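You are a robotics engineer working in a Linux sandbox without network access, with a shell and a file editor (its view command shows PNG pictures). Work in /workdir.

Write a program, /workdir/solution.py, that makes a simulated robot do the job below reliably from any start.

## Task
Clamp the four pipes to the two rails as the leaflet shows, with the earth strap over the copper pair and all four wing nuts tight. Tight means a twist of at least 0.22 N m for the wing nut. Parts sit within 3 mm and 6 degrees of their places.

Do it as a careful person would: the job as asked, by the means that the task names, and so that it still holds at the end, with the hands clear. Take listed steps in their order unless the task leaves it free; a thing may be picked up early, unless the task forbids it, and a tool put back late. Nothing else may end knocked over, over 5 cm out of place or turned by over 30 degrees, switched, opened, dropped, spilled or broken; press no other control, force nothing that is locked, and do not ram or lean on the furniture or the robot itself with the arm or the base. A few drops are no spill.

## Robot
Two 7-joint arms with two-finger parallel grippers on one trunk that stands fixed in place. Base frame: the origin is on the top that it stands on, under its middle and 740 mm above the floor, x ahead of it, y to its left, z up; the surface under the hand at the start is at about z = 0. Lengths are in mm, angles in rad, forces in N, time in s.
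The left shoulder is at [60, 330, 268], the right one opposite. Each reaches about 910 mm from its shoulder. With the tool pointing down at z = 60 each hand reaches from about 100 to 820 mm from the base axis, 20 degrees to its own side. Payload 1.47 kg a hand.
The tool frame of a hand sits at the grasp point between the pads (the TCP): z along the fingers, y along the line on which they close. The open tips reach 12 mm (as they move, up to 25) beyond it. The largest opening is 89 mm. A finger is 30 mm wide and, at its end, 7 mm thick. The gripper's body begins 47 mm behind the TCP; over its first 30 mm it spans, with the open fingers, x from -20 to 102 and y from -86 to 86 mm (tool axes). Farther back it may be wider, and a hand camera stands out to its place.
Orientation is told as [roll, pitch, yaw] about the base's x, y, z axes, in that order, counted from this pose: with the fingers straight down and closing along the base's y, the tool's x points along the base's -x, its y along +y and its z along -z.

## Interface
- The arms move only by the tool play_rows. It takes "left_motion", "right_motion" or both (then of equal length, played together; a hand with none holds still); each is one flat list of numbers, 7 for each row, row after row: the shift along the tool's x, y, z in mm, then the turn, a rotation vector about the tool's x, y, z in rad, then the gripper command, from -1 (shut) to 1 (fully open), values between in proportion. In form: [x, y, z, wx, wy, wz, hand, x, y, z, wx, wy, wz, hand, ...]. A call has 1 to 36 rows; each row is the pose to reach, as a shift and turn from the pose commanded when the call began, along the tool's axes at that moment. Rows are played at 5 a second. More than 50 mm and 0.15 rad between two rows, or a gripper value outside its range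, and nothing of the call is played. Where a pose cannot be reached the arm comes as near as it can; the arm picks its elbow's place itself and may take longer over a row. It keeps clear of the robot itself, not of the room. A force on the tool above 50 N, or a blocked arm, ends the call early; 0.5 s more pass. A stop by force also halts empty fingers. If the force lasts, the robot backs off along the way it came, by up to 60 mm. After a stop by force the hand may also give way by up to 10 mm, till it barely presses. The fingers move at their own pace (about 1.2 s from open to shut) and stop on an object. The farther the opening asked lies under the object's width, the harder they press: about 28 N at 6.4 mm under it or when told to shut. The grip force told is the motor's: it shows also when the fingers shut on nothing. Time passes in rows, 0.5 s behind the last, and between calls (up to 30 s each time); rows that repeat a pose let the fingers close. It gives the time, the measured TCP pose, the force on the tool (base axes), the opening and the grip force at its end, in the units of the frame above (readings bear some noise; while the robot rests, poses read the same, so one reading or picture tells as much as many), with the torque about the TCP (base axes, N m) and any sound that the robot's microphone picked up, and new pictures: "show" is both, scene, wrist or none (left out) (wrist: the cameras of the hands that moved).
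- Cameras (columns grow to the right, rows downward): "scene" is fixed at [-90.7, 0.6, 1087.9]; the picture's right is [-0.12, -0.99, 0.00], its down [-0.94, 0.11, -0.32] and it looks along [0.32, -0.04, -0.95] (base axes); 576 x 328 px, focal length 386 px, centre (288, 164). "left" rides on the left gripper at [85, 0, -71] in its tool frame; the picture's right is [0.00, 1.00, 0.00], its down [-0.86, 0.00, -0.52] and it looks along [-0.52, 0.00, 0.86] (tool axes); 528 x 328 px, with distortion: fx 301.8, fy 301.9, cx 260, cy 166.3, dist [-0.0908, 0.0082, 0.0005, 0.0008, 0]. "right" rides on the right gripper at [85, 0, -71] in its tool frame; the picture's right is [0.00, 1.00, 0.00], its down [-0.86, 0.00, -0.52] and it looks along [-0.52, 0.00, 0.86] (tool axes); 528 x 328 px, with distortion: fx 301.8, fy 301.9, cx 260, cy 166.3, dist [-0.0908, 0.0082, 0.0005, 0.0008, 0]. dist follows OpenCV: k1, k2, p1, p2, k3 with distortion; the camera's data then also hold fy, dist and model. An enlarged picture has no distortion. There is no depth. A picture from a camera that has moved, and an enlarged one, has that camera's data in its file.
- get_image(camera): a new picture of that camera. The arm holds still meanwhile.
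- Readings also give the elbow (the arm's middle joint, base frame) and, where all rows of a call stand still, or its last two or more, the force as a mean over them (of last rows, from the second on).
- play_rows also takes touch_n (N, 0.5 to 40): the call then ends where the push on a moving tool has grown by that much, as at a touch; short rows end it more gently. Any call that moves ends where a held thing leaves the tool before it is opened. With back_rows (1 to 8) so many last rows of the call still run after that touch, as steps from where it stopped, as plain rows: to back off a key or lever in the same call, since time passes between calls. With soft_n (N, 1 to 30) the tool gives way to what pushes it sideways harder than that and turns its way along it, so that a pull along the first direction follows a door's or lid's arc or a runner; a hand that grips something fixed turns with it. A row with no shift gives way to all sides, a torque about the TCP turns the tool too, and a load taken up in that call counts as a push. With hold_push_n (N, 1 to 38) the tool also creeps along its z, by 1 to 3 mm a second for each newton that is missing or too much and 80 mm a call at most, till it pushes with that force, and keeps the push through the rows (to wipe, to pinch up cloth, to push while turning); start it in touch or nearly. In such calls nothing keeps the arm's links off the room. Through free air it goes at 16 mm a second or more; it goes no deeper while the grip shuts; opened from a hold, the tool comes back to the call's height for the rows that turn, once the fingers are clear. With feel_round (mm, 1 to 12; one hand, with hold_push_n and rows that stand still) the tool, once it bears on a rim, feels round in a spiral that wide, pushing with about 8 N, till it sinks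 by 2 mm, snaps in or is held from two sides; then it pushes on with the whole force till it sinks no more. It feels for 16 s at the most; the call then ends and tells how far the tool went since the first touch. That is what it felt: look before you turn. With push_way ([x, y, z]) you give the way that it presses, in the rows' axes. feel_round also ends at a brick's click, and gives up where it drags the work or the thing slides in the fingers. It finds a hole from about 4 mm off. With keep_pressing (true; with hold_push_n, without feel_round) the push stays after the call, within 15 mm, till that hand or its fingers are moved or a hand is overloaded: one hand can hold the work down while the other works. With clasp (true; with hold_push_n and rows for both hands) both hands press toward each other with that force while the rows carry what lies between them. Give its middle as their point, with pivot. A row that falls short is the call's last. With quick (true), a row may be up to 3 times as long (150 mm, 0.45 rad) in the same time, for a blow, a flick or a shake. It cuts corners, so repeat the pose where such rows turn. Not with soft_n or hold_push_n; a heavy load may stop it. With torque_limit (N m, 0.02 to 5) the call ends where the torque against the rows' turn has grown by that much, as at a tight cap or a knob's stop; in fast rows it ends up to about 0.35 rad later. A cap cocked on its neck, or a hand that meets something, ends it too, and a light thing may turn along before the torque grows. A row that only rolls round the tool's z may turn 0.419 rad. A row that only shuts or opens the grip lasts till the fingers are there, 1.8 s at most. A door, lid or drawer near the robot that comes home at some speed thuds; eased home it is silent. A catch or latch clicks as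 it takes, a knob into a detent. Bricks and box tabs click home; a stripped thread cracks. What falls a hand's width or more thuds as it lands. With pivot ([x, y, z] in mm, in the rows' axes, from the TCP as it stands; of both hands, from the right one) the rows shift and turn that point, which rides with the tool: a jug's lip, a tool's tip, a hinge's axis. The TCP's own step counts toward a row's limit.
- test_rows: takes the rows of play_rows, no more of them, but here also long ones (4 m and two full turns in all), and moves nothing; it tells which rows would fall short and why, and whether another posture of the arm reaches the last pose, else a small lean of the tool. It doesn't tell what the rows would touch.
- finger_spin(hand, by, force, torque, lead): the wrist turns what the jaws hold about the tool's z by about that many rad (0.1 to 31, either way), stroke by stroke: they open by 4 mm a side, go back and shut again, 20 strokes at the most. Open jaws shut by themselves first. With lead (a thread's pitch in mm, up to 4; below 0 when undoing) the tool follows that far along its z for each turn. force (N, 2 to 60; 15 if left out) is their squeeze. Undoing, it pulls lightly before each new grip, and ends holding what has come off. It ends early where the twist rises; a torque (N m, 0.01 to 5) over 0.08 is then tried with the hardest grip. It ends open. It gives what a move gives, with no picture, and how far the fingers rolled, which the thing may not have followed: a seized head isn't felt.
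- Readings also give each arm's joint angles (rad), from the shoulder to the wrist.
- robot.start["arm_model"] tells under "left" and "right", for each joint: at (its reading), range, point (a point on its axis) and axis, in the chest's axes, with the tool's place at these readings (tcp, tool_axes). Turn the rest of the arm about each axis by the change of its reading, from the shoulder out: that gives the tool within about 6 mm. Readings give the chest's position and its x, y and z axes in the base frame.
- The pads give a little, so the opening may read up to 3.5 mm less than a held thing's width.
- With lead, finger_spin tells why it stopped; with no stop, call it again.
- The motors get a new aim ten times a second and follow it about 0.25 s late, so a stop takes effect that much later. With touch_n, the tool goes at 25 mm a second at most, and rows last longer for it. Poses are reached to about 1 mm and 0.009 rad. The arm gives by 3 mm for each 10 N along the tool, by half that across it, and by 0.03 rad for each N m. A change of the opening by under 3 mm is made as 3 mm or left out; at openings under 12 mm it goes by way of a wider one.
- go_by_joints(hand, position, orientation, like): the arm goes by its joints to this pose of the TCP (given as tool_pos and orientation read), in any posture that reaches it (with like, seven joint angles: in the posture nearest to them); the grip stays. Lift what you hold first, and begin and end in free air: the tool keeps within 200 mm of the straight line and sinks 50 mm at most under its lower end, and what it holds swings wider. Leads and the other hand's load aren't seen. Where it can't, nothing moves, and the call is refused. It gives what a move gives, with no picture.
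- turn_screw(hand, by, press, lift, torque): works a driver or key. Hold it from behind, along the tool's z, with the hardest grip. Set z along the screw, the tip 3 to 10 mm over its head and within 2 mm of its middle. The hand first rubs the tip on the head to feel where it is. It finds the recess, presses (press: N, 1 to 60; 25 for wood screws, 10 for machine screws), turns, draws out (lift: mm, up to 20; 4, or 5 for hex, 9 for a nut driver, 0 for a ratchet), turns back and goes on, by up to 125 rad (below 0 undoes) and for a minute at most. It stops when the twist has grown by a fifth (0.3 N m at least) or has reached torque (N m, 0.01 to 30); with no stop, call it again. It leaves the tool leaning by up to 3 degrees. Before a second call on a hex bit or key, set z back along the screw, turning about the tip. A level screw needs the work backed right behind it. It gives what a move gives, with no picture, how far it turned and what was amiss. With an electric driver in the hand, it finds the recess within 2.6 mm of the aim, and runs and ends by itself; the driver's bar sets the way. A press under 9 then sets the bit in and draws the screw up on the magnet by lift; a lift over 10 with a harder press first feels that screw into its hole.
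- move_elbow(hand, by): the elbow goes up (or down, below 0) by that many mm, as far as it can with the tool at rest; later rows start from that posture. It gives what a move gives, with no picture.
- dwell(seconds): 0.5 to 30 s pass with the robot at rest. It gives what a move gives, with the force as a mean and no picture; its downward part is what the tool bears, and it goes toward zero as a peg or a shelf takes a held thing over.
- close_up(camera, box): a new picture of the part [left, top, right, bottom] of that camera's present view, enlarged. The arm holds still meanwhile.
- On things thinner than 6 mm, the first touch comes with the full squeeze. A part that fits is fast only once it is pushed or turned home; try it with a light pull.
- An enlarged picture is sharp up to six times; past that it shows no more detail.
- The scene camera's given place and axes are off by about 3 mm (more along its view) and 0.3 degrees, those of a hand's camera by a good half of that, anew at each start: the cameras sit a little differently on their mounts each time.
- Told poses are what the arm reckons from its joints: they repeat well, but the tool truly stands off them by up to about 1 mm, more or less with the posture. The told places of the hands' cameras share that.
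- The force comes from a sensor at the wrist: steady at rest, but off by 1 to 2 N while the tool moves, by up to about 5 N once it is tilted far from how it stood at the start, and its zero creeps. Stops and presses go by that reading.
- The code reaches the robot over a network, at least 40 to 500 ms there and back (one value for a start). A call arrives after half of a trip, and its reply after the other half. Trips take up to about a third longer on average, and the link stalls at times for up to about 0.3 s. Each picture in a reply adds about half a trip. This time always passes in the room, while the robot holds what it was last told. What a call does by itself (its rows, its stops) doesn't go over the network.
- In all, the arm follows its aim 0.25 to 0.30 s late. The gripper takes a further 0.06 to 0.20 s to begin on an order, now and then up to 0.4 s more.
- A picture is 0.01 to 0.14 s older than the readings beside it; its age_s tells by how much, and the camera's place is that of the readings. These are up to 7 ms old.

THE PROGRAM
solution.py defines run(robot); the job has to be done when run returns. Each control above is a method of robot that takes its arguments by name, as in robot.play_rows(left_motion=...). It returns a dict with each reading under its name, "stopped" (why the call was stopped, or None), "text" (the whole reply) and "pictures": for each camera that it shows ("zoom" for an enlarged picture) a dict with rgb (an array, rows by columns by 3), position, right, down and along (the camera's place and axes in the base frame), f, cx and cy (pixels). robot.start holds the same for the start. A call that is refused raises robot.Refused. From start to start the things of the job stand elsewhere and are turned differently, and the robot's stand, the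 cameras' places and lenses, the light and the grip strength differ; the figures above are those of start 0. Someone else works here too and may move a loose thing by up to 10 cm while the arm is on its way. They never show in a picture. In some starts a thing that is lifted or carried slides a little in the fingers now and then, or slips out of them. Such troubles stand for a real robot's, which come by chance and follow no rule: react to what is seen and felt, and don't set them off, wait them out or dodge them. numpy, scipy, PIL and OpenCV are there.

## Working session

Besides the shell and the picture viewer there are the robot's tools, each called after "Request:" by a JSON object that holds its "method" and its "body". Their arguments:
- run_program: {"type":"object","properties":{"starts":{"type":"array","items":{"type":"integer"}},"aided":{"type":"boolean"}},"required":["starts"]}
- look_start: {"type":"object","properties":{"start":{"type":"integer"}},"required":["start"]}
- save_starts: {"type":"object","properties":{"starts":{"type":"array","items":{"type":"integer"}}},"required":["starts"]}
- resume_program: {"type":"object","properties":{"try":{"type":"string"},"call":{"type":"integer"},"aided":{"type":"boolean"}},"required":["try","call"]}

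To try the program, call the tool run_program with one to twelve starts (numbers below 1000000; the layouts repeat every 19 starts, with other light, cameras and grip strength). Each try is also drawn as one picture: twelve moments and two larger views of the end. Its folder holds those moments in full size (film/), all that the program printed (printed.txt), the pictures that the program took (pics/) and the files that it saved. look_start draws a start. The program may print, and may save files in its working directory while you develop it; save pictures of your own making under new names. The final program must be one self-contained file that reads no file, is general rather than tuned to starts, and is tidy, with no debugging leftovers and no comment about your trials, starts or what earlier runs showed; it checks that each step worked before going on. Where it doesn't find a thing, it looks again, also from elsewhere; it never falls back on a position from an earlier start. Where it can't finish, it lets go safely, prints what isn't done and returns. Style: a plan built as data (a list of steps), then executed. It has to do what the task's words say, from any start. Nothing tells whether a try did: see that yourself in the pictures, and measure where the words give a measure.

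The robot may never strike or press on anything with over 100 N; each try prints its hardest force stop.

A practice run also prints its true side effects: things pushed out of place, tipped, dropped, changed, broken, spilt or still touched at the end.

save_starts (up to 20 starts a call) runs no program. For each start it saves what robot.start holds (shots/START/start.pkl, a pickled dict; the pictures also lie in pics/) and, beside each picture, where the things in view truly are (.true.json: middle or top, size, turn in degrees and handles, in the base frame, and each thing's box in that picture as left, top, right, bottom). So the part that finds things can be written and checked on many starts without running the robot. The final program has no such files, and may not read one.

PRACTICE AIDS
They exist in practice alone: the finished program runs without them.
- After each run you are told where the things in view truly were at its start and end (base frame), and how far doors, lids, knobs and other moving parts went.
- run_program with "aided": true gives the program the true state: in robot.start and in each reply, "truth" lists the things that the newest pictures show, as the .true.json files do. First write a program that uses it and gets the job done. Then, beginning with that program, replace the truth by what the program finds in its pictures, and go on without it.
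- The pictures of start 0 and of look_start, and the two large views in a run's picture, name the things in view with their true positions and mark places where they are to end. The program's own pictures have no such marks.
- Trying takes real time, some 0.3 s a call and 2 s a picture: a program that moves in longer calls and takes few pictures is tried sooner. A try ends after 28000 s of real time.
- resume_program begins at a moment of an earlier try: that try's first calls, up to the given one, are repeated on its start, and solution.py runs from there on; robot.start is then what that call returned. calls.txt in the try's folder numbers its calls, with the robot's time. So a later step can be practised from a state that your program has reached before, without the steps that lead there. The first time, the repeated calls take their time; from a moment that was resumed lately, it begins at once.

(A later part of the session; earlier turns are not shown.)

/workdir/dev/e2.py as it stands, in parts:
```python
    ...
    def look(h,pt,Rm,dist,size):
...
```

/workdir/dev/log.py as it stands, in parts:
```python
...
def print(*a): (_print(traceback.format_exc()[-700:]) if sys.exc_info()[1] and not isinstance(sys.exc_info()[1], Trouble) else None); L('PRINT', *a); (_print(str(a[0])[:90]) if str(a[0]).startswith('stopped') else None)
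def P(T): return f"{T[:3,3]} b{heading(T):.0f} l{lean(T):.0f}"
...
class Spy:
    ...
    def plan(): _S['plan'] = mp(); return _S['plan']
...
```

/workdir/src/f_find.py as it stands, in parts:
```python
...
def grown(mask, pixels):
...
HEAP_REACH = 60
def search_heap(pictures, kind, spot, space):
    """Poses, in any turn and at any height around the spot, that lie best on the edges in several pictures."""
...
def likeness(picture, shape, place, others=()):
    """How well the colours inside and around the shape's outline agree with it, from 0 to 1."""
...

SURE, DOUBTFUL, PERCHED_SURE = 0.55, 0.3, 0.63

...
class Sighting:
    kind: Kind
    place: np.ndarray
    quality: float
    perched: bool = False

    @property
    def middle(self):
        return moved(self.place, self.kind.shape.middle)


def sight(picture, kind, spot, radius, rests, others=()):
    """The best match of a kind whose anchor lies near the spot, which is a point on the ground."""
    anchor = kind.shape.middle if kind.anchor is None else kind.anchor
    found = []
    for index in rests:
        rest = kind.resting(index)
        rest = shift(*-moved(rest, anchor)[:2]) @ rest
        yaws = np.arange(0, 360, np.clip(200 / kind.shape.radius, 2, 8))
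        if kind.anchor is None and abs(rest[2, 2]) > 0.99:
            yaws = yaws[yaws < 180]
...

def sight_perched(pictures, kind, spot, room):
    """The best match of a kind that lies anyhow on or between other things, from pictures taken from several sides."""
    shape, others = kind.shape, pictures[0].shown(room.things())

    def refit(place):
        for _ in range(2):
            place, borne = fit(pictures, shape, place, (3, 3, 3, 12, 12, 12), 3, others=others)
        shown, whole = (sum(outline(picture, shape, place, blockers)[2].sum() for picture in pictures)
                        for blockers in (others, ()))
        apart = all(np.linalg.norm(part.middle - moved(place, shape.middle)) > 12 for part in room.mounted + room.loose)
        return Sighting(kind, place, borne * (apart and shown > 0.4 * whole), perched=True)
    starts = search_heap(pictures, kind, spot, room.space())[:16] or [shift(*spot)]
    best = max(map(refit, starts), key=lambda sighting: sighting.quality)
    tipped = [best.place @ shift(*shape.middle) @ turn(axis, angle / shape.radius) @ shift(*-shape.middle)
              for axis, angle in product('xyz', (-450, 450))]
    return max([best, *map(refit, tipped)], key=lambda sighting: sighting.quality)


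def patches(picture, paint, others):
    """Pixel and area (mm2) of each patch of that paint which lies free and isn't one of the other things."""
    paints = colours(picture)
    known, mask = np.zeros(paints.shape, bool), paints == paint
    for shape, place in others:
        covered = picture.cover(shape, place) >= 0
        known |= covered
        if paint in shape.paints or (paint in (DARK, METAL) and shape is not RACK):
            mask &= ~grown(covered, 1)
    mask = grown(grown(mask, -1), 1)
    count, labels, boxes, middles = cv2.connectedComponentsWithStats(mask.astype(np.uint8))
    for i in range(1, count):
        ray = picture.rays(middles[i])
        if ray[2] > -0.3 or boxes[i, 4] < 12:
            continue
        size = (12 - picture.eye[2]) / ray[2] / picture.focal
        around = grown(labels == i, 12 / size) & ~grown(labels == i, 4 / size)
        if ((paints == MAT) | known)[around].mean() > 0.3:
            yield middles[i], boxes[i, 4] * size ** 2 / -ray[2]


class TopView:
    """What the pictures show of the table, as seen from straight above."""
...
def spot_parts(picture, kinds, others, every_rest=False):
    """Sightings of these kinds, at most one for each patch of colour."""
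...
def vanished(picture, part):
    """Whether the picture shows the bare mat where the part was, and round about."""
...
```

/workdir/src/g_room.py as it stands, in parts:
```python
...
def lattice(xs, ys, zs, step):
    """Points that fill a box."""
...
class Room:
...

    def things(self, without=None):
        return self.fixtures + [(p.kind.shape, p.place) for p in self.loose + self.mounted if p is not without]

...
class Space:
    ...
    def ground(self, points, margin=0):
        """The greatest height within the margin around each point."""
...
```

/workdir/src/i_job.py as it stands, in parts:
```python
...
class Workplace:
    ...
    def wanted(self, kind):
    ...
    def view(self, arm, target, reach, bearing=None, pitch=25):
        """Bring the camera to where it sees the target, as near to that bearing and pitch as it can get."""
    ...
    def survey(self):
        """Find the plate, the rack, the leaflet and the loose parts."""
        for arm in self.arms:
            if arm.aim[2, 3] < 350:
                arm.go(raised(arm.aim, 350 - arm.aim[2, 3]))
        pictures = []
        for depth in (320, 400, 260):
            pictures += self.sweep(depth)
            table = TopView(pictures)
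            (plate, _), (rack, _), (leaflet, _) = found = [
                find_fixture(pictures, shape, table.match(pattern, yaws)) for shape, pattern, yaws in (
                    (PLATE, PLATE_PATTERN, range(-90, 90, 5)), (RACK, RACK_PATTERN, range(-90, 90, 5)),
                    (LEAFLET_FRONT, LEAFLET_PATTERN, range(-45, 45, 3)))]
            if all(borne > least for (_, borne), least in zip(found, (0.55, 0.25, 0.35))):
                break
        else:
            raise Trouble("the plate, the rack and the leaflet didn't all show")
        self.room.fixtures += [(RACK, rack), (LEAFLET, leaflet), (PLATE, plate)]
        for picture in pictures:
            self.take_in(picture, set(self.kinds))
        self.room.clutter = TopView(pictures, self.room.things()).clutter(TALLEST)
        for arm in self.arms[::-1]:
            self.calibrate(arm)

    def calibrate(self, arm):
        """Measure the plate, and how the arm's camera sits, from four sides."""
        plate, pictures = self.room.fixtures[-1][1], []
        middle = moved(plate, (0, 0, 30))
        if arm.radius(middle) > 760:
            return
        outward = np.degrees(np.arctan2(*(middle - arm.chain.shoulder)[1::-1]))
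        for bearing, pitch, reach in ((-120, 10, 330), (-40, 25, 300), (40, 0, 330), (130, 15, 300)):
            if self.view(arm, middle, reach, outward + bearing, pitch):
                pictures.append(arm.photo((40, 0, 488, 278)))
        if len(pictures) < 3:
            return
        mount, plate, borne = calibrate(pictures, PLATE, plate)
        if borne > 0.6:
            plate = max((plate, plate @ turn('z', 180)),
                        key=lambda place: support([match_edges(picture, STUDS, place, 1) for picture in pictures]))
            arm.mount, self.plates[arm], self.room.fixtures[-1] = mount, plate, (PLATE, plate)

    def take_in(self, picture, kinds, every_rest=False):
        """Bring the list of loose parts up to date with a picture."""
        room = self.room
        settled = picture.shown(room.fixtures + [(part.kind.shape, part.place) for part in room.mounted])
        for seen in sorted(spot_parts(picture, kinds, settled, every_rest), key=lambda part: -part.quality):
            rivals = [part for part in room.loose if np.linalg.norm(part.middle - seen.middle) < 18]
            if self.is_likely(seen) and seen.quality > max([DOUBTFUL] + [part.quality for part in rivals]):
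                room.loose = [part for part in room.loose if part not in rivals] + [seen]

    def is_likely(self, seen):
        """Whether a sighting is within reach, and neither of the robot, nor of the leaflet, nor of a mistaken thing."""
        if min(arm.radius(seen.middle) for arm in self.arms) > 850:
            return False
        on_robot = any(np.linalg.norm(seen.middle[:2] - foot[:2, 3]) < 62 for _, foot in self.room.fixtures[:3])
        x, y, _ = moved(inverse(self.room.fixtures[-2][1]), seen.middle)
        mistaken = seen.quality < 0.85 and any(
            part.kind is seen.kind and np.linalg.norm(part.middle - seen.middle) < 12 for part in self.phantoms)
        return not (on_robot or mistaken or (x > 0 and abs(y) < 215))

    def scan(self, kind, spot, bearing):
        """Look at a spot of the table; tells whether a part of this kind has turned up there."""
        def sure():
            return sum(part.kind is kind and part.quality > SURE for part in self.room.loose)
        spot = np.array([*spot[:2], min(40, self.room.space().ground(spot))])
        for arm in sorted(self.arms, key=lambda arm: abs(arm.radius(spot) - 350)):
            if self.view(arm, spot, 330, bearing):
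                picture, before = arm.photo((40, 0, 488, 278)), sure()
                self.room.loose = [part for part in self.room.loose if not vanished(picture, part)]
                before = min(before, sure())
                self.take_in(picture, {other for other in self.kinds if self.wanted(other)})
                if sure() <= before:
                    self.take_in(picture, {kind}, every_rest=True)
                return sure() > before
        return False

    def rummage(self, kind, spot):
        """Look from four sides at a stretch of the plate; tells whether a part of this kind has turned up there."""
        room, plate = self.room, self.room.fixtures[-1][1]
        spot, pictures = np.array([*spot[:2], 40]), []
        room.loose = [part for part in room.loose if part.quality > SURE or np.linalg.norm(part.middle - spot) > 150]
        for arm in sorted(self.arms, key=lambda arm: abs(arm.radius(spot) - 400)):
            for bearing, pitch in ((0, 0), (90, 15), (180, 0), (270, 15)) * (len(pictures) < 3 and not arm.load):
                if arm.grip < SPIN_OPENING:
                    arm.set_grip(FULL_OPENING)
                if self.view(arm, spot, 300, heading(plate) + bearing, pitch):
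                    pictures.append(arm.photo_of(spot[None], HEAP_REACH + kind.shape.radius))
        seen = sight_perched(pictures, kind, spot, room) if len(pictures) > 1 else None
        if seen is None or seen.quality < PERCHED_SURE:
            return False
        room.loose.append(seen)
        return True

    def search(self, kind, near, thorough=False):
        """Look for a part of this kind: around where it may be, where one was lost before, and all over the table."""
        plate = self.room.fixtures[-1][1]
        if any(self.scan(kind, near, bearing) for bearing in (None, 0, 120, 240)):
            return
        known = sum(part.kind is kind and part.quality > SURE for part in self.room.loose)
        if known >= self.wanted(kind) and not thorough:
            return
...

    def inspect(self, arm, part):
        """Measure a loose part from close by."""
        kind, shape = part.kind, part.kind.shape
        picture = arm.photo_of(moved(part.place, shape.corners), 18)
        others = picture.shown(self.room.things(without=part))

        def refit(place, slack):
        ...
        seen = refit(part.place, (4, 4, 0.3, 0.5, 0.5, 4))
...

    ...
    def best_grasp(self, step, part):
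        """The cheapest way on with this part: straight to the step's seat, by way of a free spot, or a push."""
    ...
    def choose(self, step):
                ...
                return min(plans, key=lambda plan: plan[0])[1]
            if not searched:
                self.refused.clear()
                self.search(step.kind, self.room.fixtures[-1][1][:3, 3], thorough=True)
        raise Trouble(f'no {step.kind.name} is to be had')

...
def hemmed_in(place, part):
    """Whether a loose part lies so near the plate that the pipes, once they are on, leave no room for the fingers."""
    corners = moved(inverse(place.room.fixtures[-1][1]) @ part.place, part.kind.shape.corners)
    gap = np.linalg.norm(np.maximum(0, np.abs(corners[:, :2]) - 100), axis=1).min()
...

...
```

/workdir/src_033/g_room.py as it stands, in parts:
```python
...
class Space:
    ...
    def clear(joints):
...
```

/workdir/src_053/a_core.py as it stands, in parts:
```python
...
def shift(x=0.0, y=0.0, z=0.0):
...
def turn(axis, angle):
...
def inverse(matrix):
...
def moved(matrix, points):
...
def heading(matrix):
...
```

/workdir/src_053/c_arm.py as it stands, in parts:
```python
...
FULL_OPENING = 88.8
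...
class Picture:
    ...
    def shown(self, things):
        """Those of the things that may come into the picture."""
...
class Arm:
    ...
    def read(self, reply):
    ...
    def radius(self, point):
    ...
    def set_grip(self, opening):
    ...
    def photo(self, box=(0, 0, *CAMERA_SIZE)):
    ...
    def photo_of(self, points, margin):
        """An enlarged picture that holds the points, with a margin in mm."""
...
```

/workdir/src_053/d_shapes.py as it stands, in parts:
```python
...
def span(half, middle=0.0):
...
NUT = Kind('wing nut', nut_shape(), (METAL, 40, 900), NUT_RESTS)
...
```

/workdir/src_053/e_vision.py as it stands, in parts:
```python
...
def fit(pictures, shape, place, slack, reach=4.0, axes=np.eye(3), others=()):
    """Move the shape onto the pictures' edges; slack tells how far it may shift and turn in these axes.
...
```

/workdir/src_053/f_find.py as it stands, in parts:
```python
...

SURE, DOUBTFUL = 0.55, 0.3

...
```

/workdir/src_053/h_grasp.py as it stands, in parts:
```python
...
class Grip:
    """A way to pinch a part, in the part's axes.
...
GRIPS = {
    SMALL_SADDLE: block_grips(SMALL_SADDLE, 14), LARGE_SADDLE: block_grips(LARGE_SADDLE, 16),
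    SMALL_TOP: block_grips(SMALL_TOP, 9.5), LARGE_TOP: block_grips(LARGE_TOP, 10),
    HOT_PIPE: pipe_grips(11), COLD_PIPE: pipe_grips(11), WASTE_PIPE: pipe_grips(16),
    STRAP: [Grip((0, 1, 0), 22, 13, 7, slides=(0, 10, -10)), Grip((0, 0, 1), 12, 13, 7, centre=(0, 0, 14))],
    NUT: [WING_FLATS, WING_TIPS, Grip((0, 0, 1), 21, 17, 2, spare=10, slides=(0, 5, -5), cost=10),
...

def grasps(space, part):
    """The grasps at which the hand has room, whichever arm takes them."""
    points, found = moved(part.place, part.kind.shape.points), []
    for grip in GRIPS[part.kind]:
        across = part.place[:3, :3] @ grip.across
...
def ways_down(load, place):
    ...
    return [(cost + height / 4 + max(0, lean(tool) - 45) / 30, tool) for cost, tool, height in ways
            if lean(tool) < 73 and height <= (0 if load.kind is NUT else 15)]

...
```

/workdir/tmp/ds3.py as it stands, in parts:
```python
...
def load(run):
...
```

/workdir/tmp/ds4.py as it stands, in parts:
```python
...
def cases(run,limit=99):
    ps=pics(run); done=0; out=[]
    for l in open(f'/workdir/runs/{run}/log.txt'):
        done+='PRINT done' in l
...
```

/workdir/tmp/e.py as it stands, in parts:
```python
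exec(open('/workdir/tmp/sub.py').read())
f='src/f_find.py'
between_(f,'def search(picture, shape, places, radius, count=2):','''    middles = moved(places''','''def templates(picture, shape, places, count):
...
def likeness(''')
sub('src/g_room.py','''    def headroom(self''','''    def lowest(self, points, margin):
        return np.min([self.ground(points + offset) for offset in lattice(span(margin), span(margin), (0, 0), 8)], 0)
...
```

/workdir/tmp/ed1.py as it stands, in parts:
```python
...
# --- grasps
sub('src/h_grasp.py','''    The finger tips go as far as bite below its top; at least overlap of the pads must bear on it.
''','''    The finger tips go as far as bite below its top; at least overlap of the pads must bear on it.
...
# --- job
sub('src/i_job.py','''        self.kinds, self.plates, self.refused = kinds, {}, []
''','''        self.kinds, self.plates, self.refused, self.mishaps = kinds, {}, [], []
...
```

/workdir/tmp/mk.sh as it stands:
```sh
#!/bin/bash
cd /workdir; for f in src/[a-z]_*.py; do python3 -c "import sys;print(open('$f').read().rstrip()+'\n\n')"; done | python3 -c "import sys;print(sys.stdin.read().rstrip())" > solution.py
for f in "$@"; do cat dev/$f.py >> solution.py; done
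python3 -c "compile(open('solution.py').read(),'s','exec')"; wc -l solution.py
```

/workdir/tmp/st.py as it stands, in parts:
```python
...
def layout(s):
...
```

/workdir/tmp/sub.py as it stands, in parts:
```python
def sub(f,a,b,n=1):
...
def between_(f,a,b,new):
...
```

```bash
cd /workdir; cat > tmp/ed.py <<'E'
exec(open('/workdir/tmp/sub.py').read())
f='src/f_find.py'
between_(f,'def sight_perched(','def patches(picture','''def sight_perched(pictures, kind, spot, room):
    """The best match of a kind that lies anyhow on or between other things, from pictures taken from several sides."""
    shape, space, others = kind.shape, room.space(), pictures[0].shown(room.things())

    def sunk(place):
        points = moved(place, shape.points)
        return (points[:, 2] < space.ground(points) - 3).mean()

    def refit(place):
        for _ in range(2):
            place, borne = fit(pictures, shape, place, (3, 3, 3, 12, 12, 12), 3, others=others)
        alike = np.mean([likeness(picture, shape, place, others) for picture in pictures])
        return Sighting(kind, place, borne * min(1, alike / 0.6) * (sunk(place) < 0.25), perched=True)
    starts = [start for start in search_heap(pictures, kind, spot, space) if sunk(start) < 0.35][:16] or [shift(*spot)]
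    best = max(map(refit, starts), key=lambda sighting: sighting.quality)
    tipped = [best.place @ shift(*shape.middle) @ turn(axis, angle / shape.radius) @ shift(*-shape.middle)
              for axis, angle in product('xyz', (-450, 450))]
    return max([best, *map(refit, tipped)], key=lambda sighting: sighting.quality)


''')
sub(f,'''        return moved(self.place, self.kind.shape.middle)
''','''        return moved(self.place, self.kind.shape.middle)

    def reaches(self, other, margin):
        """Whether it comes within the margin of the box around the other."""
        points, shape = moved(inverse(other.place) @ self.place, self.kind.shape.points), other.kind.shape
        return np.all((points > shape.low - margin) & (points < shape.high + margin), 1).any()

    def clashes(self, other):
        """Whether only one of the two sightings is to be believed."""
        margin = 8 if (self.quality > SURE) != (other.quality > SURE) else -4
        return np.linalg.norm(self.middle - other.middle) < 18 or self.reaches(other, margin) or other.reaches(self, margin)
''')
f='src/i_job.py'
between_(f,'    def take_in(','    def is_likely(','''    def take_in(self, picture, kinds, least, every_rest=False):
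        """Bring the list of loose parts up to date with what a picture shows with at least this quality."""
        room = self.room
        settled = picture.shown(room.fixtures + [(part.kind.shape, part.place) for part in room.mounted])
        for seen in sorted(spot_parts(picture, kinds, settled, every_rest), key=lambda part: -part.quality):
            rivals = [part for part in room.loose if part.clashes(seen)]
            if self.is_likely(seen) and seen.quality > max([least] + [part.quality for part in rivals]):
                room.loose = [part for part in room.loose if part not in rivals] + [seen]

    def known(self, kind):
        return sum(part.kind is kind and part.quality > SURE for part in self.room.loose)

''')
sub(f,"self.take_in(picture, set(self.kinds))","self.take_in(picture, set(self.kinds), DOUBTFUL)")
between_(f,'    def scan(','    def inspect(','''    def scan(self, kind, spot, bearing):
        """Look at a spot of the table; tells whether a part of this kind has turned up there."""
        spot = np.array([*spot[:2], min(40, self.room.space().ground(spot))])
        for arm in sorted(self.arms, key=lambda arm: abs(arm.radius(spot) - 350)):
            if self.view(arm, spot, 330, bearing):
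                picture = arm.photo((40, 0, 488, 278))
                self.room.loose = [part for part in self.room.loose if not vanished(picture, part)]
                before = self.known(kind)
                self.take_in(picture, {other for other in self.kinds if self.wanted(other)}, SURE)
                if self.known(kind) <= before:
                    self.take_in(picture, {kind}, DOUBTFUL, every_rest=True)
                return self.known(kind) > before
        return False

    def rummage(self, kind, spot):
        """Look at a spot from four sides; tells whether a part of this kind has turned up on or between other things."""
        room, spot, pictures = self.room, np.array([*spot[:2], 40]), []
        room.loose = [part for part in room.loose if part.quality > SURE or np.linalg.norm(part.middle - spot) > 100]
        for arm in sorted(self.arms, key=lambda arm: abs(arm.radius(spot) - 400)):
            if len(pictures) < 3 and not arm.load:
                arm.set_grip(FULL_OPENING)
                pictures += [arm.photo_of(spot[None], HEAP_REACH + kind.shape.radius)
                             for bearing, pitch in ((0, 0), (90, 15), (180, 0), (270, 15))
                             if self.view(arm, spot, 300, heading(room.plate) + bearing, pitch)]
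        seen = sight_perched(pictures, kind, spot, room) if len(pictures) > 1 else None
        if seen is None or seen.quality < PERCHED_SURE:
            return False
        room.loose.append(seen)
        return True

    def looks(self, kind, near, thorough):
        """Where to look for a part: around where it may be, where one was lost before, and all over the table."""
        yield from product([self.scan], [near], (None, 0, 120, 240))
        if thorough or self.known(kind) < self.wanted(kind):
            lost_at = [spot for other, spot in self.losses[::-1] if other is kind and spot is not near][:2]
            yield from product([self.scan], lost_at, (60, 180, 300))
            heaps = list(moved(self.room.plate, lattice(span(55), span(115), (0, 0), 115)))
            heaps += [near] * int(min(np.linalg.norm((spot - near)[:2]) for spot in heaps) > 80)
            spots = lattice((90, 550), span(600, self.room.plate[1, 3]), (0, 0), 240)
            yield from sorted([*product([self.rummage], heaps), *product([self.scan], spots, [None])],
                              key=lambda look: min(np.linalg.norm((look[1] - spot)[:2]) for spot in (near, *lost_at)))

    def search(self, kind, near, thorough=False):
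        """Look until a part of this kind turns up; if none does, the doubtful sightings are kept for a closer look."""
        earlier = list(self.room.loose)
        if any(look(kind, *where) for look, *where in self.looks(kind, near, thorough)):
            self.room.loose = [part for part in self.room.loose if part.quality > SURE or part in earlier]
        else:
            self.phantoms.clear()

''')
sub(f,'''            if not searched:
                self.refused.clear()
                self.search(step.kind, self.room.fixtures[-1][1][:3, 3], thorough=True)
''','''            if not searched and self.detours['search'] < 3:
                self.detours['search'] += 1
                self.refused.clear()
                for part in parts:
                    self.room.clear_around(part)
                self.search(step.kind, (parts[0].place if parts else self.room.plate)[:3, 3], thorough=True)
''')
s=open('/workdir/'+f).read().replace('self.room.fixtures[-1][1]','self.room.plate').replace('place.room.fixtures[-1][1]','place.room.plate'); open('/workdir/'+f,'w').write(s)
f='src/g_room.py'
sub(f,'''    def things(self, without=None):''','''    @property
    def plate(self):
        return self.fixtures[-1][1]

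    def clear_around(self, part):
        """Forget the clutter and the doubtful sightings at a part: they may have been the part itself."""
        if part.quality > SURE:
            self.loose = [other for other in self.loose if other.quality > SURE or not other.reaches(part, 30)]
            cells = (moved(part.place, part.kind.shape.corners)[:, :2] - self.CORNER) / TopView.CELL
            covered = cv2.fillPoly(np.zeros(TopView.CELLS, np.uint8), [cv2.convexHull(cells[:, ::-1].astype(np.int32))], 1)
            self.clutter = self.clutter * ~grown(covered, 30 / TopView.CELL)

    def things(self, without=None):''')
E
python3 tmp/ed.py; cd tmp; python3 ds4.py 058_start41:3 058_start46:10 > o1 2>&1 & (python3 ds4.py 058_start45:5 058_start43:6; python3 t27.py 7 18 | cut -c1-50) > o2 2>&1; wait; cat o1 o2
```

```text
058_start41 194 large saddle [-10. -27.  17.] q0.90 l0.95 sunk0.00
058_start41 229 large saddle [ 59. -24.  28.] q0.42 l0.60 sunk0.18
058_start41 241 large saddle [-19. -26.  17.] q0.90 l0.75 sunk0.00
058_start46 147 small saddle [ -1. -52.  15.] q0.94 l1.00 sunk0.00
058_start46 155 small saddle [ -1. -52.  15.] q0.92 l1.00 sunk0.00
058_start46 163 small saddle [-62.  65.  51.] q0.41 l0.75 sunk0.16
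058_start46 177 small saddle [70. 93. 22.] q0.01 l0.01 sunk0.21
058_start46 189 small saddle [-61. -90.  51.] q0.03 l0.05 sunk0.02
058_start46 197 small saddle [ -1. -52.  15.] q0.95 l1.00 sunk0.00
058_start46 486 hot pipe [-66.   4.  45.] q0.00 l0.00 sunk0.19
058_start46 502 hot pipe [-66.   4.  45.] q0.00 l0.00 sunk0.19
058_start46 510 hot pipe [62. -9. 42.] q0.00 l0.00 sunk0.28
058_start46 527 hot pipe [-72. -59.  31.] q0.00 l0.00 sunk0.37
058_start45 168 large saddle [-54. -55.  29.] q0.44 l0.62 sunk0.21
058_start45 180 large saddle [-56. -81.  27.] q0.46 l0.61 sunk0.15
058_start45 195 large saddle [-53.  53.  42.] q0.23 l0.39 sunk0.16
058_start45 203 large saddle [ 84. -58.  19.] q0.39 l0.67 sunk0.09
058_start45 218 large saddle [ 66. -81.  23.] q0.43 l0.55 sunk0.20
058_start43 157 large saddle [ 8. -2. 17.] q0.85 l0.96 sunk0.00
058_start43 643 earth strap [38. 15. 72.] q0.11 l0.17 sunk0.06
058_start43 651 earth strap [-5. 87. 76.] q0.13 l0.22 sunk0.11
058_start43 661 earth strap [-37.  10.  62.] q0.15 l0.21 sunk0.16
058_start43 669 earth strap [-86.  72.  58.] q0.07 l0.12 sunk0.17
058_start43 683 earth strap [ 90. -75.  69.] q0.10 l0.20 sunk0.09
7 [ -55. -115.] 4.2s q0.41 e88.9 l0.87 [[7.0, -66.
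7 [-55.   0.] 4.3s q0.43 e11.0 l0.82 [[-10.0, 34.0
7 [-55. 115.] 4.6s q0.37 e98.1 l0.70 []
7 [  55. -115.] 4.2s q0.40 e83.3 l0.89 [[7.0, -66.
7 [55.  0.] 4.5s q0.83 e1.4 l0.89 [[11.0, 9.0, 16.
7 [ 55. 115.] 4.8s q0.41 e110.5 l0.77 []
18 [ -55. -115.] 4.4s q0.86 e1.2 l0.99 [[-17.0, -5
18 [-55.  -0.] 4.6s q0.83 e0.8 l0.98 [[-17.0, -55.
18 [-55. 115.] 5.0s q0.40 e117.0 l0.87 []
18 [  55. -115.] 4.3s q0.80 e48.3 l0.97 []
18 [55.  0.] 4.3s q0.85 e48.1 l0.99 []
18 [ 55. 115.] 4.7s q0.39 e134.4 l0.73 []
```

```bash
cd /workdir; cat > tmp/ed.py <<'E'
exec(open('/workdir/tmp/sub.py').read())
sub('src/f_find.py',"SURE, DOUBTFUL, PERCHED_SURE = 0.55, 0.3, 0.63","SURE, DOUBTFUL = 0.55, 0.3")
sub('src/i_job.py',"seen.quality < PERCHED_SURE","seen.quality <= SURE")
f='src/h_grasp.py'
sub(f,'''def grasps(space, part):
    """The grasps at which the hand has room, whichever arm takes them."""
    points, found = moved(part.place, part.kind.shape.points), []
    for grip in GRIPS[part.kind]:''','''def scoops(nut):
    """Level grips across a wing nut in any direction, for narrow places; it turns as the fingers shut."""
    shape = nut.kind.shape
    for bearing in range(0, 180, 12):
        across = turn('z', bearing)[:3, 0] @ nut.place[:3, :3]
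        along = (shape.points - shape.middle) @ across
        yield Grip(across, round(np.ptp(along)), 17, 2, 7, (0, 4, -4, 8, -8),
                   shape.middle + across * (along.max() + along.min()) / 2, 16)


def grasps(space, part):
    """The grasps at which the hand has room, whichever arm takes them."""
    points, found = moved(part.place, part.kind.shape.points), []
    for grip in (*GRIPS[part.kind], *(scoops(part) if part.kind is NUT and part.perched else ())):''')
sub(f,"height <= (0 if load.kind is NUT else 15)]","height <= (0 if load.kind is NUT and cost < 8 else 15)]")
E
python3 tmp/ed.py; cd tmp; cat > t29.py <<'E'
from ds3 import *
import time
for s,k in ((2,1),(3,0),(3,4),(5,1),(5,4),(7,4),(8,4),(18,0),(18,1),(18,4)):
    d,room,truth=load(f'057_start{s}'); place,plan=layout(s); room.loose=[]; place.room=room; pl=room.plate
    for a in place.plates: place.plates[a]=pl
    r=d['regions'][k]; x=sight_perched(r['pics'],NUT,r['spot'],room); room.loose=[x]; t=time.time()
    g=place.best_grasp(plan[14],x)
    print(s,moved(inverse(pl),x.middle).round(),x.place[2,:3],g and (g.arm.side,g.grip.width,round(g.cost,1),P(g.tool),g.push,g.direct),f'{time.time()-t:.0f}s',flush=True)
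E
python3 t29.py
```

```text
2 [ 4. 19. 11.] [ 0.2 -1.  -0.2] None 1s
3 [ -26. -159.    7.] [-0.  -0.9 -0.5] ('right', 39, np.float64(15.3), '[ 312.3 -176.4   27.5] b69 l0', (0, 0, 0), False) 2s
3 [ 9.  2. 15.] [0. 0. 1.] ('left', 32, np.float64(29.5), '[348.3  -4.   39.6] b-78 l0', (0, 0, 0), False) 1s
5 [-63. -20.  84.] [-0. -0.  1.] ('left', 4, np.float64(4.0), '[277.5  68.2 110. ] b-28 l0', (0, 0, 0), True) 4s
5 [35. 18. 14.] [ 0.2  1.  -0. ] None 1s
7 [11.  9. 14.] [ 0. -0.  1.] ('left', 4, np.float64(11.0), '[351.1  99.3  39.2] b-82 l0', (0, 0, 0), True) 1s
8 [14. 15. 10.] [-0.  -0.9 -0.4] None 1s
18 [-17. -56.  51.] [ 0.  -0.9  0.3] None 1s
18 [-17. -56.  51.] [ 0.  -0.9  0.3] None 1s
18 [ 29. -53.  64.] [-1.   0.2  0.2] ('right', 4, np.float64(18.9), '[ 370.  -276.4   97.5] b-87 l45', (0, 0, 0), False) 1s
```

```bash
cd /workdir; sed -i 's/^GROUPS=.*/GROUPS=[(0,4),(4,8),(8,12),(12,17)]/' dev/e19.py; tmp/mk.sh log e19
```

```text
2533 solution.py
```

Request:
{"method": "run_program", "body": {"starts": [41,45,46,47]}}

```text
start 41: the program ran to its end; ended at 1220 s after 906 calls; force stops 1, the hardest at 50 N; side effects: none; picture: runs/059_start41/film.png
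truly, at the start (base frame, mm): small clamp saddle middle [361.0, -427.0, 11.0], turned -91.0 degrees; hot copper pipe middle [340.0, 203.0, 17.0], turned -90.0 degrees; small clamp saddle middle [178.0, -170.0, 11.0], turned -100.0 degrees; small clamp top middle [474.0, -243.0, 11.0], turned -82.0 degrees; cold copper pipe middle [340.0, 253.0, 17.0], turned -90.0 degrees; large clamp saddle middle [208.0, -319.0, 14.0], turned 15.0 degrees; large clamp top middle [543.0, -322.0, 13.0], turned -77.0 degrees; waste pipe middle [340.0, 308.0, 22.0], turned -90.0 degrees; large clamp saddle middle [179.0, -456.0, 14.0], turned 165.0 degrees; large clamp top middle [439.0, -400.0, 13.0], turned 132.0 degrees; waste pipe middle [340.0, 369.0, 22.0], turned -90.0 degrees; wing nut middle [309.0, 151.0, 7.0], turned -65.0 degrees; wing nut middle [444.0, 159.0, 7.0], turned 16.0 degrees; wing nut middle [473.0, -126.0, 7.0], turned 43.0 degrees; leaflet middle [635.0, -10.0, 133.0], turned -82.0 degrees; lock bolt middle [278.0, -714.0, 32.0], turned -90.0 degrees
truly, at the end (base frame, mm): small clamp saddle middle [275.0, 52.0, 32.0], turned 90.0 degrees; small clamp top middle [275.0, 52.0, 54.0], turned 90.0 degrees; hot copper pipe middle [342.0, 73.0, 43.0], turned -90.0 degrees; small clamp top middle [569.0, 354.0, 15.0], turned -150.0 degrees; cold copper pipe middle [339.0, 31.0, 43.0], turned -90.0 degrees; large clamp saddle middle [405.0, -67.0, 35.0], turned 90.0 degrees; large clamp top middle [543.0, -322.0, 13.0], turned -77.0 degrees; waste pipe middle [339.0, -93.0, 48.0], turned -90.0 degrees; large clamp top middle [439.0, -400.0, 13.0], turned 132.0 degrees; waste pipe middle [339.0, -41.0, 48.0], turned -90.0 degrees; wing nut middle [193.0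, 158.0, 6.0], turned -79.0 degrees; wing nut middle [445.0, 159.0, 7.0], turned 16.0 degrees; wing nut middle [519.0, 257.0, 11.0], turned 9.0 degrees; wing nut middle [360.0, -257.0, 11.0], turned 179.0 degrees; lock bolt middle [212.0, -766.0, 32.0], turned -90.0 degrees; short splice rail middle [265.0, -900.0, 23.0], turned -93.0 degrees
stopped: gave up after 20 attempts
end 1219.9 900

start 45: the program ran to its end; ended at 837 s after 587 calls; force stops 0; side effects: none; picture: runs/059_start45/film.png
truly, at the start (base frame, mm): small clamp saddle middle [112.0, -30.0, 11.0], turned 10.0 degrees; small clamp top middle [394.0, -168.0, 11.0], turned 168.0 degrees; hot copper pipe middle [340.0, 303.0, 17.0], turned -90.0 degrees; small clamp saddle middle [523.0, -280.0, 11.0], turned -125.0 degrees; small clamp top middle [440.0, -98.0, 11.0], turned -151.0 degrees; cold copper pipe middle [340.0, 353.0, 17.0], turned -90.0 degrees; large clamp saddle middle [232.0, -318.0, 14.0], turned -91.0 degrees; large clamp top middle [297.0, -244.0, 13.0], turned 99.0 degrees; waste pipe middle [340.0, 408.0, 22.0], turned -90.0 degrees; large clamp saddle middle [149.0, -141.0, 14.0], turned 99.0 degrees; large clamp top middle [404.0, -266.0, 13.0], turned 23.0 degrees; waste pipe middle [340.0, 469.0, 22.0], turned -90.0 degrees; earth strap middle [171.0, 489.0, 10.0], turned 73.0 degrees; wing nut middle [166.0, 364.0, 7.0], turned 126.0 degrees; wing nut middle [290.0, -111.0, 7.0], turned 130.0 degrees; wing nut middle [129.0, 39.0, 7.0], turned 33.0 degrees
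truly, at the end (base frame, mm): small clamp saddle middle [275.0, 151.0, 32.0], turned 91.0 degrees; small clamp top middle [394.0, -168.0, 11.0], turned 168.0 degrees; hot copper pipe middle [340.0, 173.0, 43.0], turned -89.0 degrees; small clamp saddle middle [405.0, 152.0, 32.0], turned 90.0 degrees; small clamp top middle [440.0, -98.0, 11.0], turned -151.0 degrees; cold copper pipe middle [340.0, 131.0, 43.0], turned -89.0 degrees; large clamp saddle middle [275.0, 34.0, 41.0], turned -151.0 degrees; large clamp top middle [297.0, -244.0, 13.0], turned 99.0 degrees; waste pipe middle [342.0, 61.0, 62.0], turned -84.0 degrees; large clamp saddle middle [405.0, 35.0, 35.0], turned 91.0 degrees; large clamp top middle [404.0, -266.0, 13.0], turned 23.0 degrees; waste pipe middle [340.0, 469.0, 22.0], turned -90.0 degrees; earth strap middle [171.0, 489.0, 10.0], turned 73.0 degrees; wing nut middle [166.0, 364.0, 7.0], turned 126.0 degrees; wing nut middle [290.0, -111.0, 7.0], turned 130.0 degrees; wing nut middle [104.0, 62.0, 6.0], turned -134.0 degrees
stopped: gave up after 20 attempts
end 836.6 587

start 46: the program ran to its end; ended at 1988 s after 1070 calls; force stops 0; side effects: none; picture: runs/059_start46/film.png
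truly, at the start (base frame, mm): small clamp saddle middle [196.0, -202.0, 11.0], turned -94.0 degrees; small clamp top middle [281.0, -536.0, 11.0], turned 137.0 degrees; hot copper pipe middle [340.0, 103.0, 17.0], turned -90.0 degrees; small clamp saddle middle [421.0, -578.0, 11.0], turned 156.0 degrees; small clamp top middle [450.0, -301.0, 11.0], turned -29.0 degrees; cold copper pipe middle [340.0, 153.0, 17.0], turned -90.0 degrees; large clamp saddle middle [220.0, -391.0, 14.0], turned 154.0 degrees; large clamp top middle [327.0, -359.0, 13.0], turned -75.0 degrees; waste pipe middle [340.0, 208.0, 22.0], turned -90.0 degrees; large clamp saddle middle [582.0, -450.0, 14.0], turned 40.0 degrees; large clamp top middle [415.0, -409.0, 13.0], turned -99.0 degrees; waste pipe middle [340.0, 269.0, 22.0], turned -90.0 degrees; earth strap middle [124.0, 112.0, 10.0], turned 136.0 degrees; wing nut middle [42.0, -230.0, 7.0], turned -128.0 degrees; wing nut middle [153.0, -74.0, 7.0], turned -42.0 degrees; wing nut middle [86.0, -76.0, 7.0], turned -148.0 degrees
truly, at the end (base frame, mm): small clamp top middle [275.0, -47.0, 54.0], turned -90.0 degrees; hot copper pipe middle [340.0, -26.0, 43.0], turned -90.0 degrees; small clamp top middle [404.0, -47.0, 53.0], turned 90.0 degrees; cold copper pipe middle [340.0, -68.0, 43.0], turned -90.0 degrees; large clamp saddle middle [405.0, -167.0, 35.0], turned 90.0 degrees; large clamp top middle [405.0, -167.0, 61.0], turned 90.0 degrees; waste pipe middle [341.0, -192.0, 48.0], turned -91.0 degrees; large clamp saddle middle [275.0, -165.0, 35.0], turned 90.0 degrees; large clamp top middle [275.0, -165.0, 61.0], turned 90.0 degrees; waste pipe middle [341.0, -140.0, 48.0], turned -91.0 degrees; earth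 strap middle [341.0, -47.0, 74.0], turned 0.0 degrees; wing nut middle [405.0, -166.0, 84.0], turned -101.0 degrees; lock bolt middle [212.0, -866.0, 32.0], turned -90.0 degrees; lock bolt middle [212.0, -814.0, 32.0], turned -90.0 degrees; lock bolt middle [278.0, -866.0, 32.0], turned -90.0 degrees; lock bolt middle [278.0, -814.0, 32.0], turned -90.0 degrees
end 1987.3 1053

start 47: the program ran to its end; ended at 2634 s after 1523 calls; force stops 0; side effects: none; picture: runs/059_start47/film.png
truly, at the start (base frame, mm): small clamp saddle middle [180.0, 115.0, 11.0], turned 111.0 degrees; small clamp top middle [222.0, -105.0, 11.0], turned -35.0 degrees; hot copper pipe middle [340.0, 403.0, 17.0], turned -90.0 degrees; small clamp saddle middle [111.0, 103.0, 11.0], turned -77.0 degrees; small clamp top middle [104.0, -141.0, 11.0], turned -32.0 degrees; cold copper pipe middle [340.0, 453.0, 17.0], turned -90.0 degrees; large clamp saddle middle [209.0, -2.0, 14.0], turned -7.0 degrees; large clamp top middle [354.0, -140.0, 13.0], turned -79.0 degrees; waste pipe middle [340.0, 508.0, 22.0], turned -90.0 degrees; large clamp saddle middle [204.0, -288.0, 14.0], turned 175.0 degrees; large clamp top middle [495.0, -170.0, 13.0], turned 11.0 degrees; waste pipe middle [340.0, 569.0, 22.0], turned -90.0 degrees; wing nut middle [193.0, 234.0, 7.0], turned 6.0 degrees; wing nut middle [476.0, 219.0, 7.0], turned -172.0 degrees; wing nut middle [128.0, 246.0, 7.0], turned -162.0 degrees; wing nut middle [421.0, -97.0, 7.0], turned -130.0 degrees
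truly, at the end (base frame, mm): small clamp top middle [275.0, 252.0, 53.0], turned -90.0 degrees; hot copper pipe middle [340.0, 273.0, 43.0], turned -90.0 degrees; small clamp saddle middle [275.0, 252.0, 32.0], turned -90.0 degrees; small clamp top middle [405.0, 252.0, 54.0], turned -90.0 degrees; cold copper pipe middle [340.0, 231.0, 43.0], turned -90.0 degrees; large clamp saddle middle [276.0, 134.0, 35.0], turned 90.0 degrees; large clamp top middle [275.0, 134.0, 61.0], turned -90.0 degrees; waste pipe middle [340.0, 108.0, 48.0], turned -90.0 degrees; large clamp saddle middle [405.0, 134.0, 35.0], turned -90.0 degrees; large clamp top middle [404.0, 135.0, 61.0], turned 90.0 degrees; waste pipe middle [339.0, 160.0, 48.0], turned -90.0 degrees; earth strap middle [340.0, 251.0, 74.0], turned -180.0 degrees; wing nut middle [405.0, 252.0, 77.0], turned 108.0 degrees; wing nut middle [176.0, 118.0, 11.0], turned -156.0 degrees; wing nut middle [275.0, 134.0, 84.0], turned 90.0 degrees; connector channel middle [170.0, -785.0, 12.0], turned -92.0 degrees
stopped: gave up after 20 attempts
end 2633.7 1507
```

```bash
cd /workdir; python3 tmp/rep.py 059
```

```text
== 059_start41 done 10 [1220|900] END cpu 133.176549876 picks 30 noway 0 search 13 feel 0
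   [110|70] drops ['large saddle on the far rail', 'hot pipe in the left grooves', 'small top on the near rail', 'wing nut on the fa 
   [237|178] DROPPED large saddle [ 55.7 -35.7 181.3] 
   [237|178] large saddle on the far rail: dropped 
   [446|312] DROPPED hot pipe [ 21.9  68.9 155.7] 
   [446|312] hot pipe in the left grooves: dropped 
   [462|322] hot pipe in the left grooves: the hot pipe isn't where it was seen x2
   [506|351] hot pipe in the left grooves: the hot pipe doesn't sit right 
   [666|472] DROPPED small top [-57.5  70.3 196. ] 
   [666|472] small top on the near rail: dropped 
   [793|569] small top on the far rail: the small top isn't where it was seen x2
   [921|679] small top on the far rail: the small top slipped out of the fingers x2
   [1213|896] stopped: gave up after 20 attempts 
== 059_start45 done 7 [837|587] END cpu 57.001555726 picks 15 noway 0 search 4 feel 1
   [121|72] drops ['large saddle on the near rail', 'cold pipe in the right grooves', 'small top on the near rail', 'wing nut on the 
   [218|151] DROPPED large saddle [-97.8 -33.  193.8] 
   [218|151] large saddle on the near rail: dropped 
   [456|303] DROPPED cold pipe [ 18.6  62.4 151.6] 
   [456|303] cold pipe in the right grooves: dropped 
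   [509|345] waste pipe in the left grooves: the waste pipe stays 17 mm over its seat x3
   [519|353] waste pipe in the left grooves: the waste pipe stays 16 mm over its seat x6
   [528|361] waste pipe in the left grooves: the waste pipe stays 15 mm over its seat 
   [570|392] waste pipe in the left grooves: the waste pipe stays 18 mm over its seat x3
   [593|413] waste pipe in the left grooves: the waste pipe doesn't sit right x2
   [737|526] waste pipe in the left grooves: the waste pipe isn't where it was seen 
   [826|581] waste pipe in the left grooves: there is no room to put the waste pipe down 
   [826|581] stopped: gave up after 20 attempts 
== 059_start46 done 22 [1987|1053] END cpu 121.504693323 picks 27 noway 1 search 7 feel 0
   [129|69] drops ['small saddle on the near rail', 'hot pipe in the left grooves', 'large top on the near rail', 'wing nut on the f 
   [142|78] DROPPED small saddle [-104.5   35.4  159.3] 
   [142|78] small saddle on the near rail: dropped 
   [340|222] DROPPED hot pipe [ 34.6 119.8 177.9] 
   [340|222] hot pipe in the left grooves: dropped 
   [514|329] small top on the near rail: the fingers shut on 0 mm instead of 30 mm 
   [554|361] small top on the far rail: the small top isn't where it was seen 
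   [614|408] DROPPED large top [-110.1  -19.2  196.4] 
   [614|408] large top on the near rail: dropped 
   [1793|977] DROPPED wing nut [141.6 -65.3 161.9] 
   [1793|977] wing nut on the far large top: dropped 
== 059_start47 done 20 [2634|1507] END cpu 344.787998225 picks 31 noway 2 search 25 feel 2
   [111|72] drops ['small saddle on the far rail', 'hot pipe in the left grooves', 'large top on the near rail', 'wing nut on the ne 
   [143|108] DROPPED small saddle [ 63.1  30.9 173.7] 
   [143|108] small saddle on the far rail: dropped 
   [163|122] small saddle on the far rail: the small saddle isn't where it was seen 
   [404|299] room beside the plate: the fingers shut on 0 mm instead of 39 mm 
   [473|341] room beside the plate: the wing nut isn't where it was seen 
   [507|361] room beside the plate: the wing nut slipped out of the fingers 
   [564|402] DROPPED hot pipe [-15.4  42.7 169.2] 
   [564|402] hot pipe in the left grooves: dropped 
   [570|408] hot pipe in the left grooves: the hot pipe isn't where it was seen x4
   [672|456] hot pipe in the left grooves: no hand gets at the hot pipe 
   [965|666] DROPPED large top [-36.4 -15.1 204.9] 
   [965|666] large top on the near rail: dropped 
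   [1152|804] wing nut on the near small top: the wing nut doesn't catch the thread 
   [1153|805] wing nut on the near small top: the left hand doesn't get to the seat x2
   [1378|919] wing nut on the far small top: the wing nut slipped out of the fingers 
   [1643|1075] DROPPED wing nut [-97.3 -71.9 186.8] 
   [1643|1075] wing nut on the near large top: dropped 
   [1891|1194] wing nut on the far large top: the wing nut isn't where it was seen x9
   [2624|1505] wing nut on the far large top: no wing nut is to be had x11
   [2624|1505] stopped: gave up after 20 attempts 
```

```bash
cd /workdir; F='PRINT|SEARCH|found|perched|inspect|PICK|PUSH|SET|load|confirm|50 N|above|NO WAY'; grep -E "$F" runs/059_start41/log.txt | awk -F'[][|]' '$2>=755 && $2<1010' | cut -c1-200
```

```text
[761|545] inspect small top [559.9 329.   38.4] moved [ 1.  -0.8  0.4] q0.75 up-0.00 
[763|547] PICK small top left w 21.0 [548.9 322.7  82.1] b-150 l45 cost 19.1 relay
[767|551]   load [ 0.5  0.1 -0.7  0.2 -0.2 -0.4] borne 1.00 w20.6 
[784|562] SET DOWN [559.1 329.7  10.5]
[793|569] PRINT small top on the far rail: the small top isn't where it was seen
[793|569] SEARCH small top [559.1 329.7  10.5] {}
[795|571] found [560. 353.] q0.94 u0.0
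[799|575] inspect small top [559.5 353.2  14.9] moved [-0.4 -0.2 -0.1] q0.98 up0.01 
[800|577] PICK small top left w 21.0 [559.5 353.2  40.9] b-1 l0 cost 13.9 relay
[805|581]   load [ 1.3 -0.7 -0.6 -0.2 -0.2  0.4] borne 0.98 w21.3 
[814|587]     play l {'touch_n': 3} [550.  350.8  31.3] F [ 0.   0.2 -0.9] Tz 0.01 w 20.6 q7 1.119 ['st 15 (left hand): the force on the tool passed its limit at 50 N (the readings are from after the 
[819|591] SET DOWN [560.2 369.2  10.5]
[826|598] inspect small top [567.8 379.6  14.7] moved [ 7.6 10.4  4.2] q0.98 up0.00 
[829|601] PICK small top left w 21.0 [567.8 379.6  40.8] b-31 l0 cost 15.9 relay
[833|605]   load [ 1.  -0.6 -0.6 -0.2 -0.1  0.1] borne 0.98 w20.6 
[848|616] SET DOWN [560.  370.8  10.5]
[854|623] inspect small top [568.5 383.2  14.6] moved [ 8.4 12.4  4.1] q0.97 up0.01 
[857|626] PICK small top left w 21.0 [568.5 383.2  40.7] b-30 l0 cost 17.9 relay
[862|630]   load [ 1.  -0.8 -0.6 -0.2 -0.1  0.2] borne 0.96 w20.6 
[876|641] SET DOWN [559.3 369.7  10.5]
[883|648] inspect small top [568.3 382.8  14.7] moved [ 9.  13.1  4.2] q0.98 up0.01 
[886|651] PICK small top left w 21.0 [568.3 382.8  40.8] b-31 l0 cost 19.9 relay
[890|655]   load [ 0.7 -0.6 -0.6 -0.1  0.1  0.3] borne 0.97 w21.3 
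[905|666] SET DOWN [559.7 369.5  10.5]
[912|673] inspect small top [569.1 383.2  14.6] moved [ 9.4 13.7  4.1] q0.96 up0.01 
[916|676] PICK small top left w 21.0 [569.1 383.2  40.6] b-30 l0 cost 21.9 relay
[921|679] PRINT small top on the far rail: the small top slipped out of the fingers
[921|679] SEARCH small top [569.2 383.   84.9] {}
[922|681] found [568. 375.] q0.96 u0.0
[932|685] inspect small top [568.7 376.1  14.9] moved [ 0.7  1.1 -0.1] q0.96 up0.00 
[935|687] PICK small top left w 21.0 [568.7 376.1  40.9] b152 l0 cost 26.5 relay
[940|691]   load [-0.1 -0.8  0.6  0.1 -0.2 -0.3] borne 0.97 w20.6 
[960|706] SET DOWN [558.2 370.3  10.5]
[966|712] PRINT small top on the far rail: the small top isn't where it was seen
[966|712] SEARCH small top [558.2 370.3  10.5] {}
[968|714] found [569. 355.] q0.93 u0.0
[975|718] inspect small top [569. 354.  15.] moved [-0.1 -0.5 -0. ] q0.97 up0.00 
[978|720] PICK small top left w 21.0 [569. 354.  41.] b29 l0 cost 23.9 relay
[982|724]   load [-0.8 -0.7  0.6  0.2 -0.  -0.3] borne 0.95 w20.6 
[996|734] SET DOWN [560.1 370.   10.5]
[1002|740] inspect small top [568.9 354.7  14.9] moved [  8.8 -15.4   4.4] q0.96 up0.00 
[1006|743] PICK small top left w 21.0 [568.9 354.7  40.9] b30 l0 cost 25.9 relay
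```

```bash
cd /workdir; F='PRINT|SEARCH|found|perched|inspect|PICK|PUSH|SET|load|confirm|50 N|above|NO WAY|seated|lowered'; grep -E "$F" runs/059_start45/log.txt | awk -F'[][|]' '$2>=215 && $2<512' | cut -c1-170
```

```text
[218|151] PRINT DROPPED large saddle [-97.8 -33.  193.8]
[218|151] PRINT large saddle on the near rail: dropped
[218|151] SEARCH large saddle [243.3  57.4 194. ] {}
[220|153] found [ 230. -316.] q0.87 u1.0; [56. 38.] q0.85 u1.0
[227|157] inspect large saddle [ 233.1 -318.5   13.8] moved [ 2.9 -2.3  0.3] q0.92 up1.00 
[230|159] PICK large saddle left w 30.0 [ 233.2 -312.9   35. ] b-91 l20 cost 4.4 direct
[236|163]   load [ 0.5  0.6 -0.1 -0.1 -0.5  0. ] borne 0.94 w30.1 
[241|173]   load [ 0.1  0.1 -0.3 -0.   0.2  0. ] borne 0.95 w30.1 
[248|175]   lowered over 0.1 (from 72.7) [-0.1 -0. ]
[248|175]   seated 0.1 [ 0.8  0.2 -0.3]
[252|180]   confirm [-0.9 -0.6  0.6 -0.1 -0.1 -0. ] 0.98 
[252|180] PRINT done: large saddle on the near rail
[270|190] inspect large saddle [54.5 38.8 14.2] moved [-1.1  0.9  0.8] q0.65 up1.00 
[273|192] PUSH large saddle right [54.5 38.8 14.2] [ 29.6 102.3  30.1] b32 l45 by [  92.9 -148.3    0. ] cost 16.9
[286|196] SEARCH large saddle [119.7 -65.4  14.2] {}
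[302|204] found [ 141. -108.] q0.98 u1.0
[307|208] inspect large saddle [ 140.2 -108.1   13.6] moved [-0.4  0.1  0. ] q0.98 up1.00 
[309|210] PICK large saddle left w 30.0 [ 140.2 -108.1   35.8] b-64 l0 cost 1.3 direct
[314|214]   load [ 0.8  0.6 -0.6 -0.1 -0.3 -0. ] borne 0.97 w30.1 
[321|224]   load [ 0.1  0.  -0.1 -0.1 -0.1 -0. ] borne 0.92 w30.1 
[325|226]   lowered over 63.2 (from 72.7) [-0.2 -0.2]
[327|228]   load [ 0.1  0.  -0.1 -0.  -0.1 -0. ] borne 0.94 w30.1 
[349|229]   seated 0.1 [-0.5  1.9  4.8]
[354|234]   confirm [ 0.7  0.1  0.5 -0.2 -0.   0.4] 0.92 
[354|234] PRINT done: large saddle on the far rail
[376|245] inspect wing nut [194.5 186.1   7.1] moved [-1.5 -0.1  0.4] q0.82 up-0.18 
[378|247] PICK wing nut right w 39 [202.4 182.1  24.7] b-27 l0 cost 6.2 relay
[384|251]   load [ 0.   0.2 -0.9  0.   0.3  0.2] borne 0.95 w38.8 
[400|261] SET DOWN [ 480.5 -329.8   10.5]
[400|261] PRINT done: room beside the plate
[417|271] inspect hot pipe [341.2 303.5  17.2] moved [ 1.  -1.3  0. ] q0.89 up1.00 
[420|273] PICK hot pipe left w 22 [341.2 303.5  37.2] b-0 l0 cost 1.9 direct
[425|276]   load [0. 0. 0. 0. 0. 0.] borne 1.00 w21.7 
[432|281]   lowered over 0.1 (from 38.0) [0.1 0.1]
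[432|281]   seated 0.1 [ 0.1  0.5 -1.8]
[436|286]   confirm [ 0.2 -0.1  0.  -0.   0.  -0.1] 0.74 
[436|286] PRINT done: hot pipe in the left grooves
[440|290] inspect cold pipe [341.3 353.5  17.1] moved [ 1.  -0.8 -0. ] q0.87 up1.00 
[443|292] PICK cold pipe left w 22 [341.3 353.5  37.1] b0 l0 cost 1.9 direct
[448|295]   load [0. 0. 0. 0. 0. 0.] borne 1.00 w21.7 
[456|303] PRINT DROPPED cold pipe [ 18.6  62.4 151.6]
[456|303] PRINT cold pipe in the right grooves: dropped
[456|303] SEARCH cold pipe [359.7 152.8 151.8] {}
[457|305] found [304. 242.] q0.79 u1.0
[463|309] inspect cold pipe [313.6 237.7  17. ] moved [10.  -4.  -0.1] q0.64 up1.00 
[465|311] PICK cold pipe left w 22 [313.6 237.7  37.5] b73 l0 cost 2.0 direct
[472|315]   load [0. 0. 0. 0. 0. 0.] borne 1.00 w20.6 
[481|322]   lowered over -4.4 (from 38.0) [-0.1 -0. ]
[481|322]   seated -4.4 [ 0.   0.6 -2.2]
[485|327]   confirm [ 0.1 -0.6  0.  -0.   0.   0.3] 0.60 
[485|327] PRINT done: cold pipe in the right grooves
[491|331] inspect waste pipe [341.3 408.   22.3] moved [ 1.1 -0.8  0. ] q0.96 up1.00 
[493|333] PICK waste pipe left w 32 [341.3 408.   41.8] b-0 l0 cost 1.6 direct
[498|336]   load [0. 0. 0. 0. 0. 0.] borne 1.00 w31.1 
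[507|343]   lowered over 18.3 (from 38.0) [ 0.4 -0.3]
[509|345] PRINT waste pipe in the left grooves: the waste pipe stays 17 mm over its seat
```

```bash
cd /workdir/tmp; python3 v.py 059_start45 180 204 234 286 305 327
```

```text
(no output)
```

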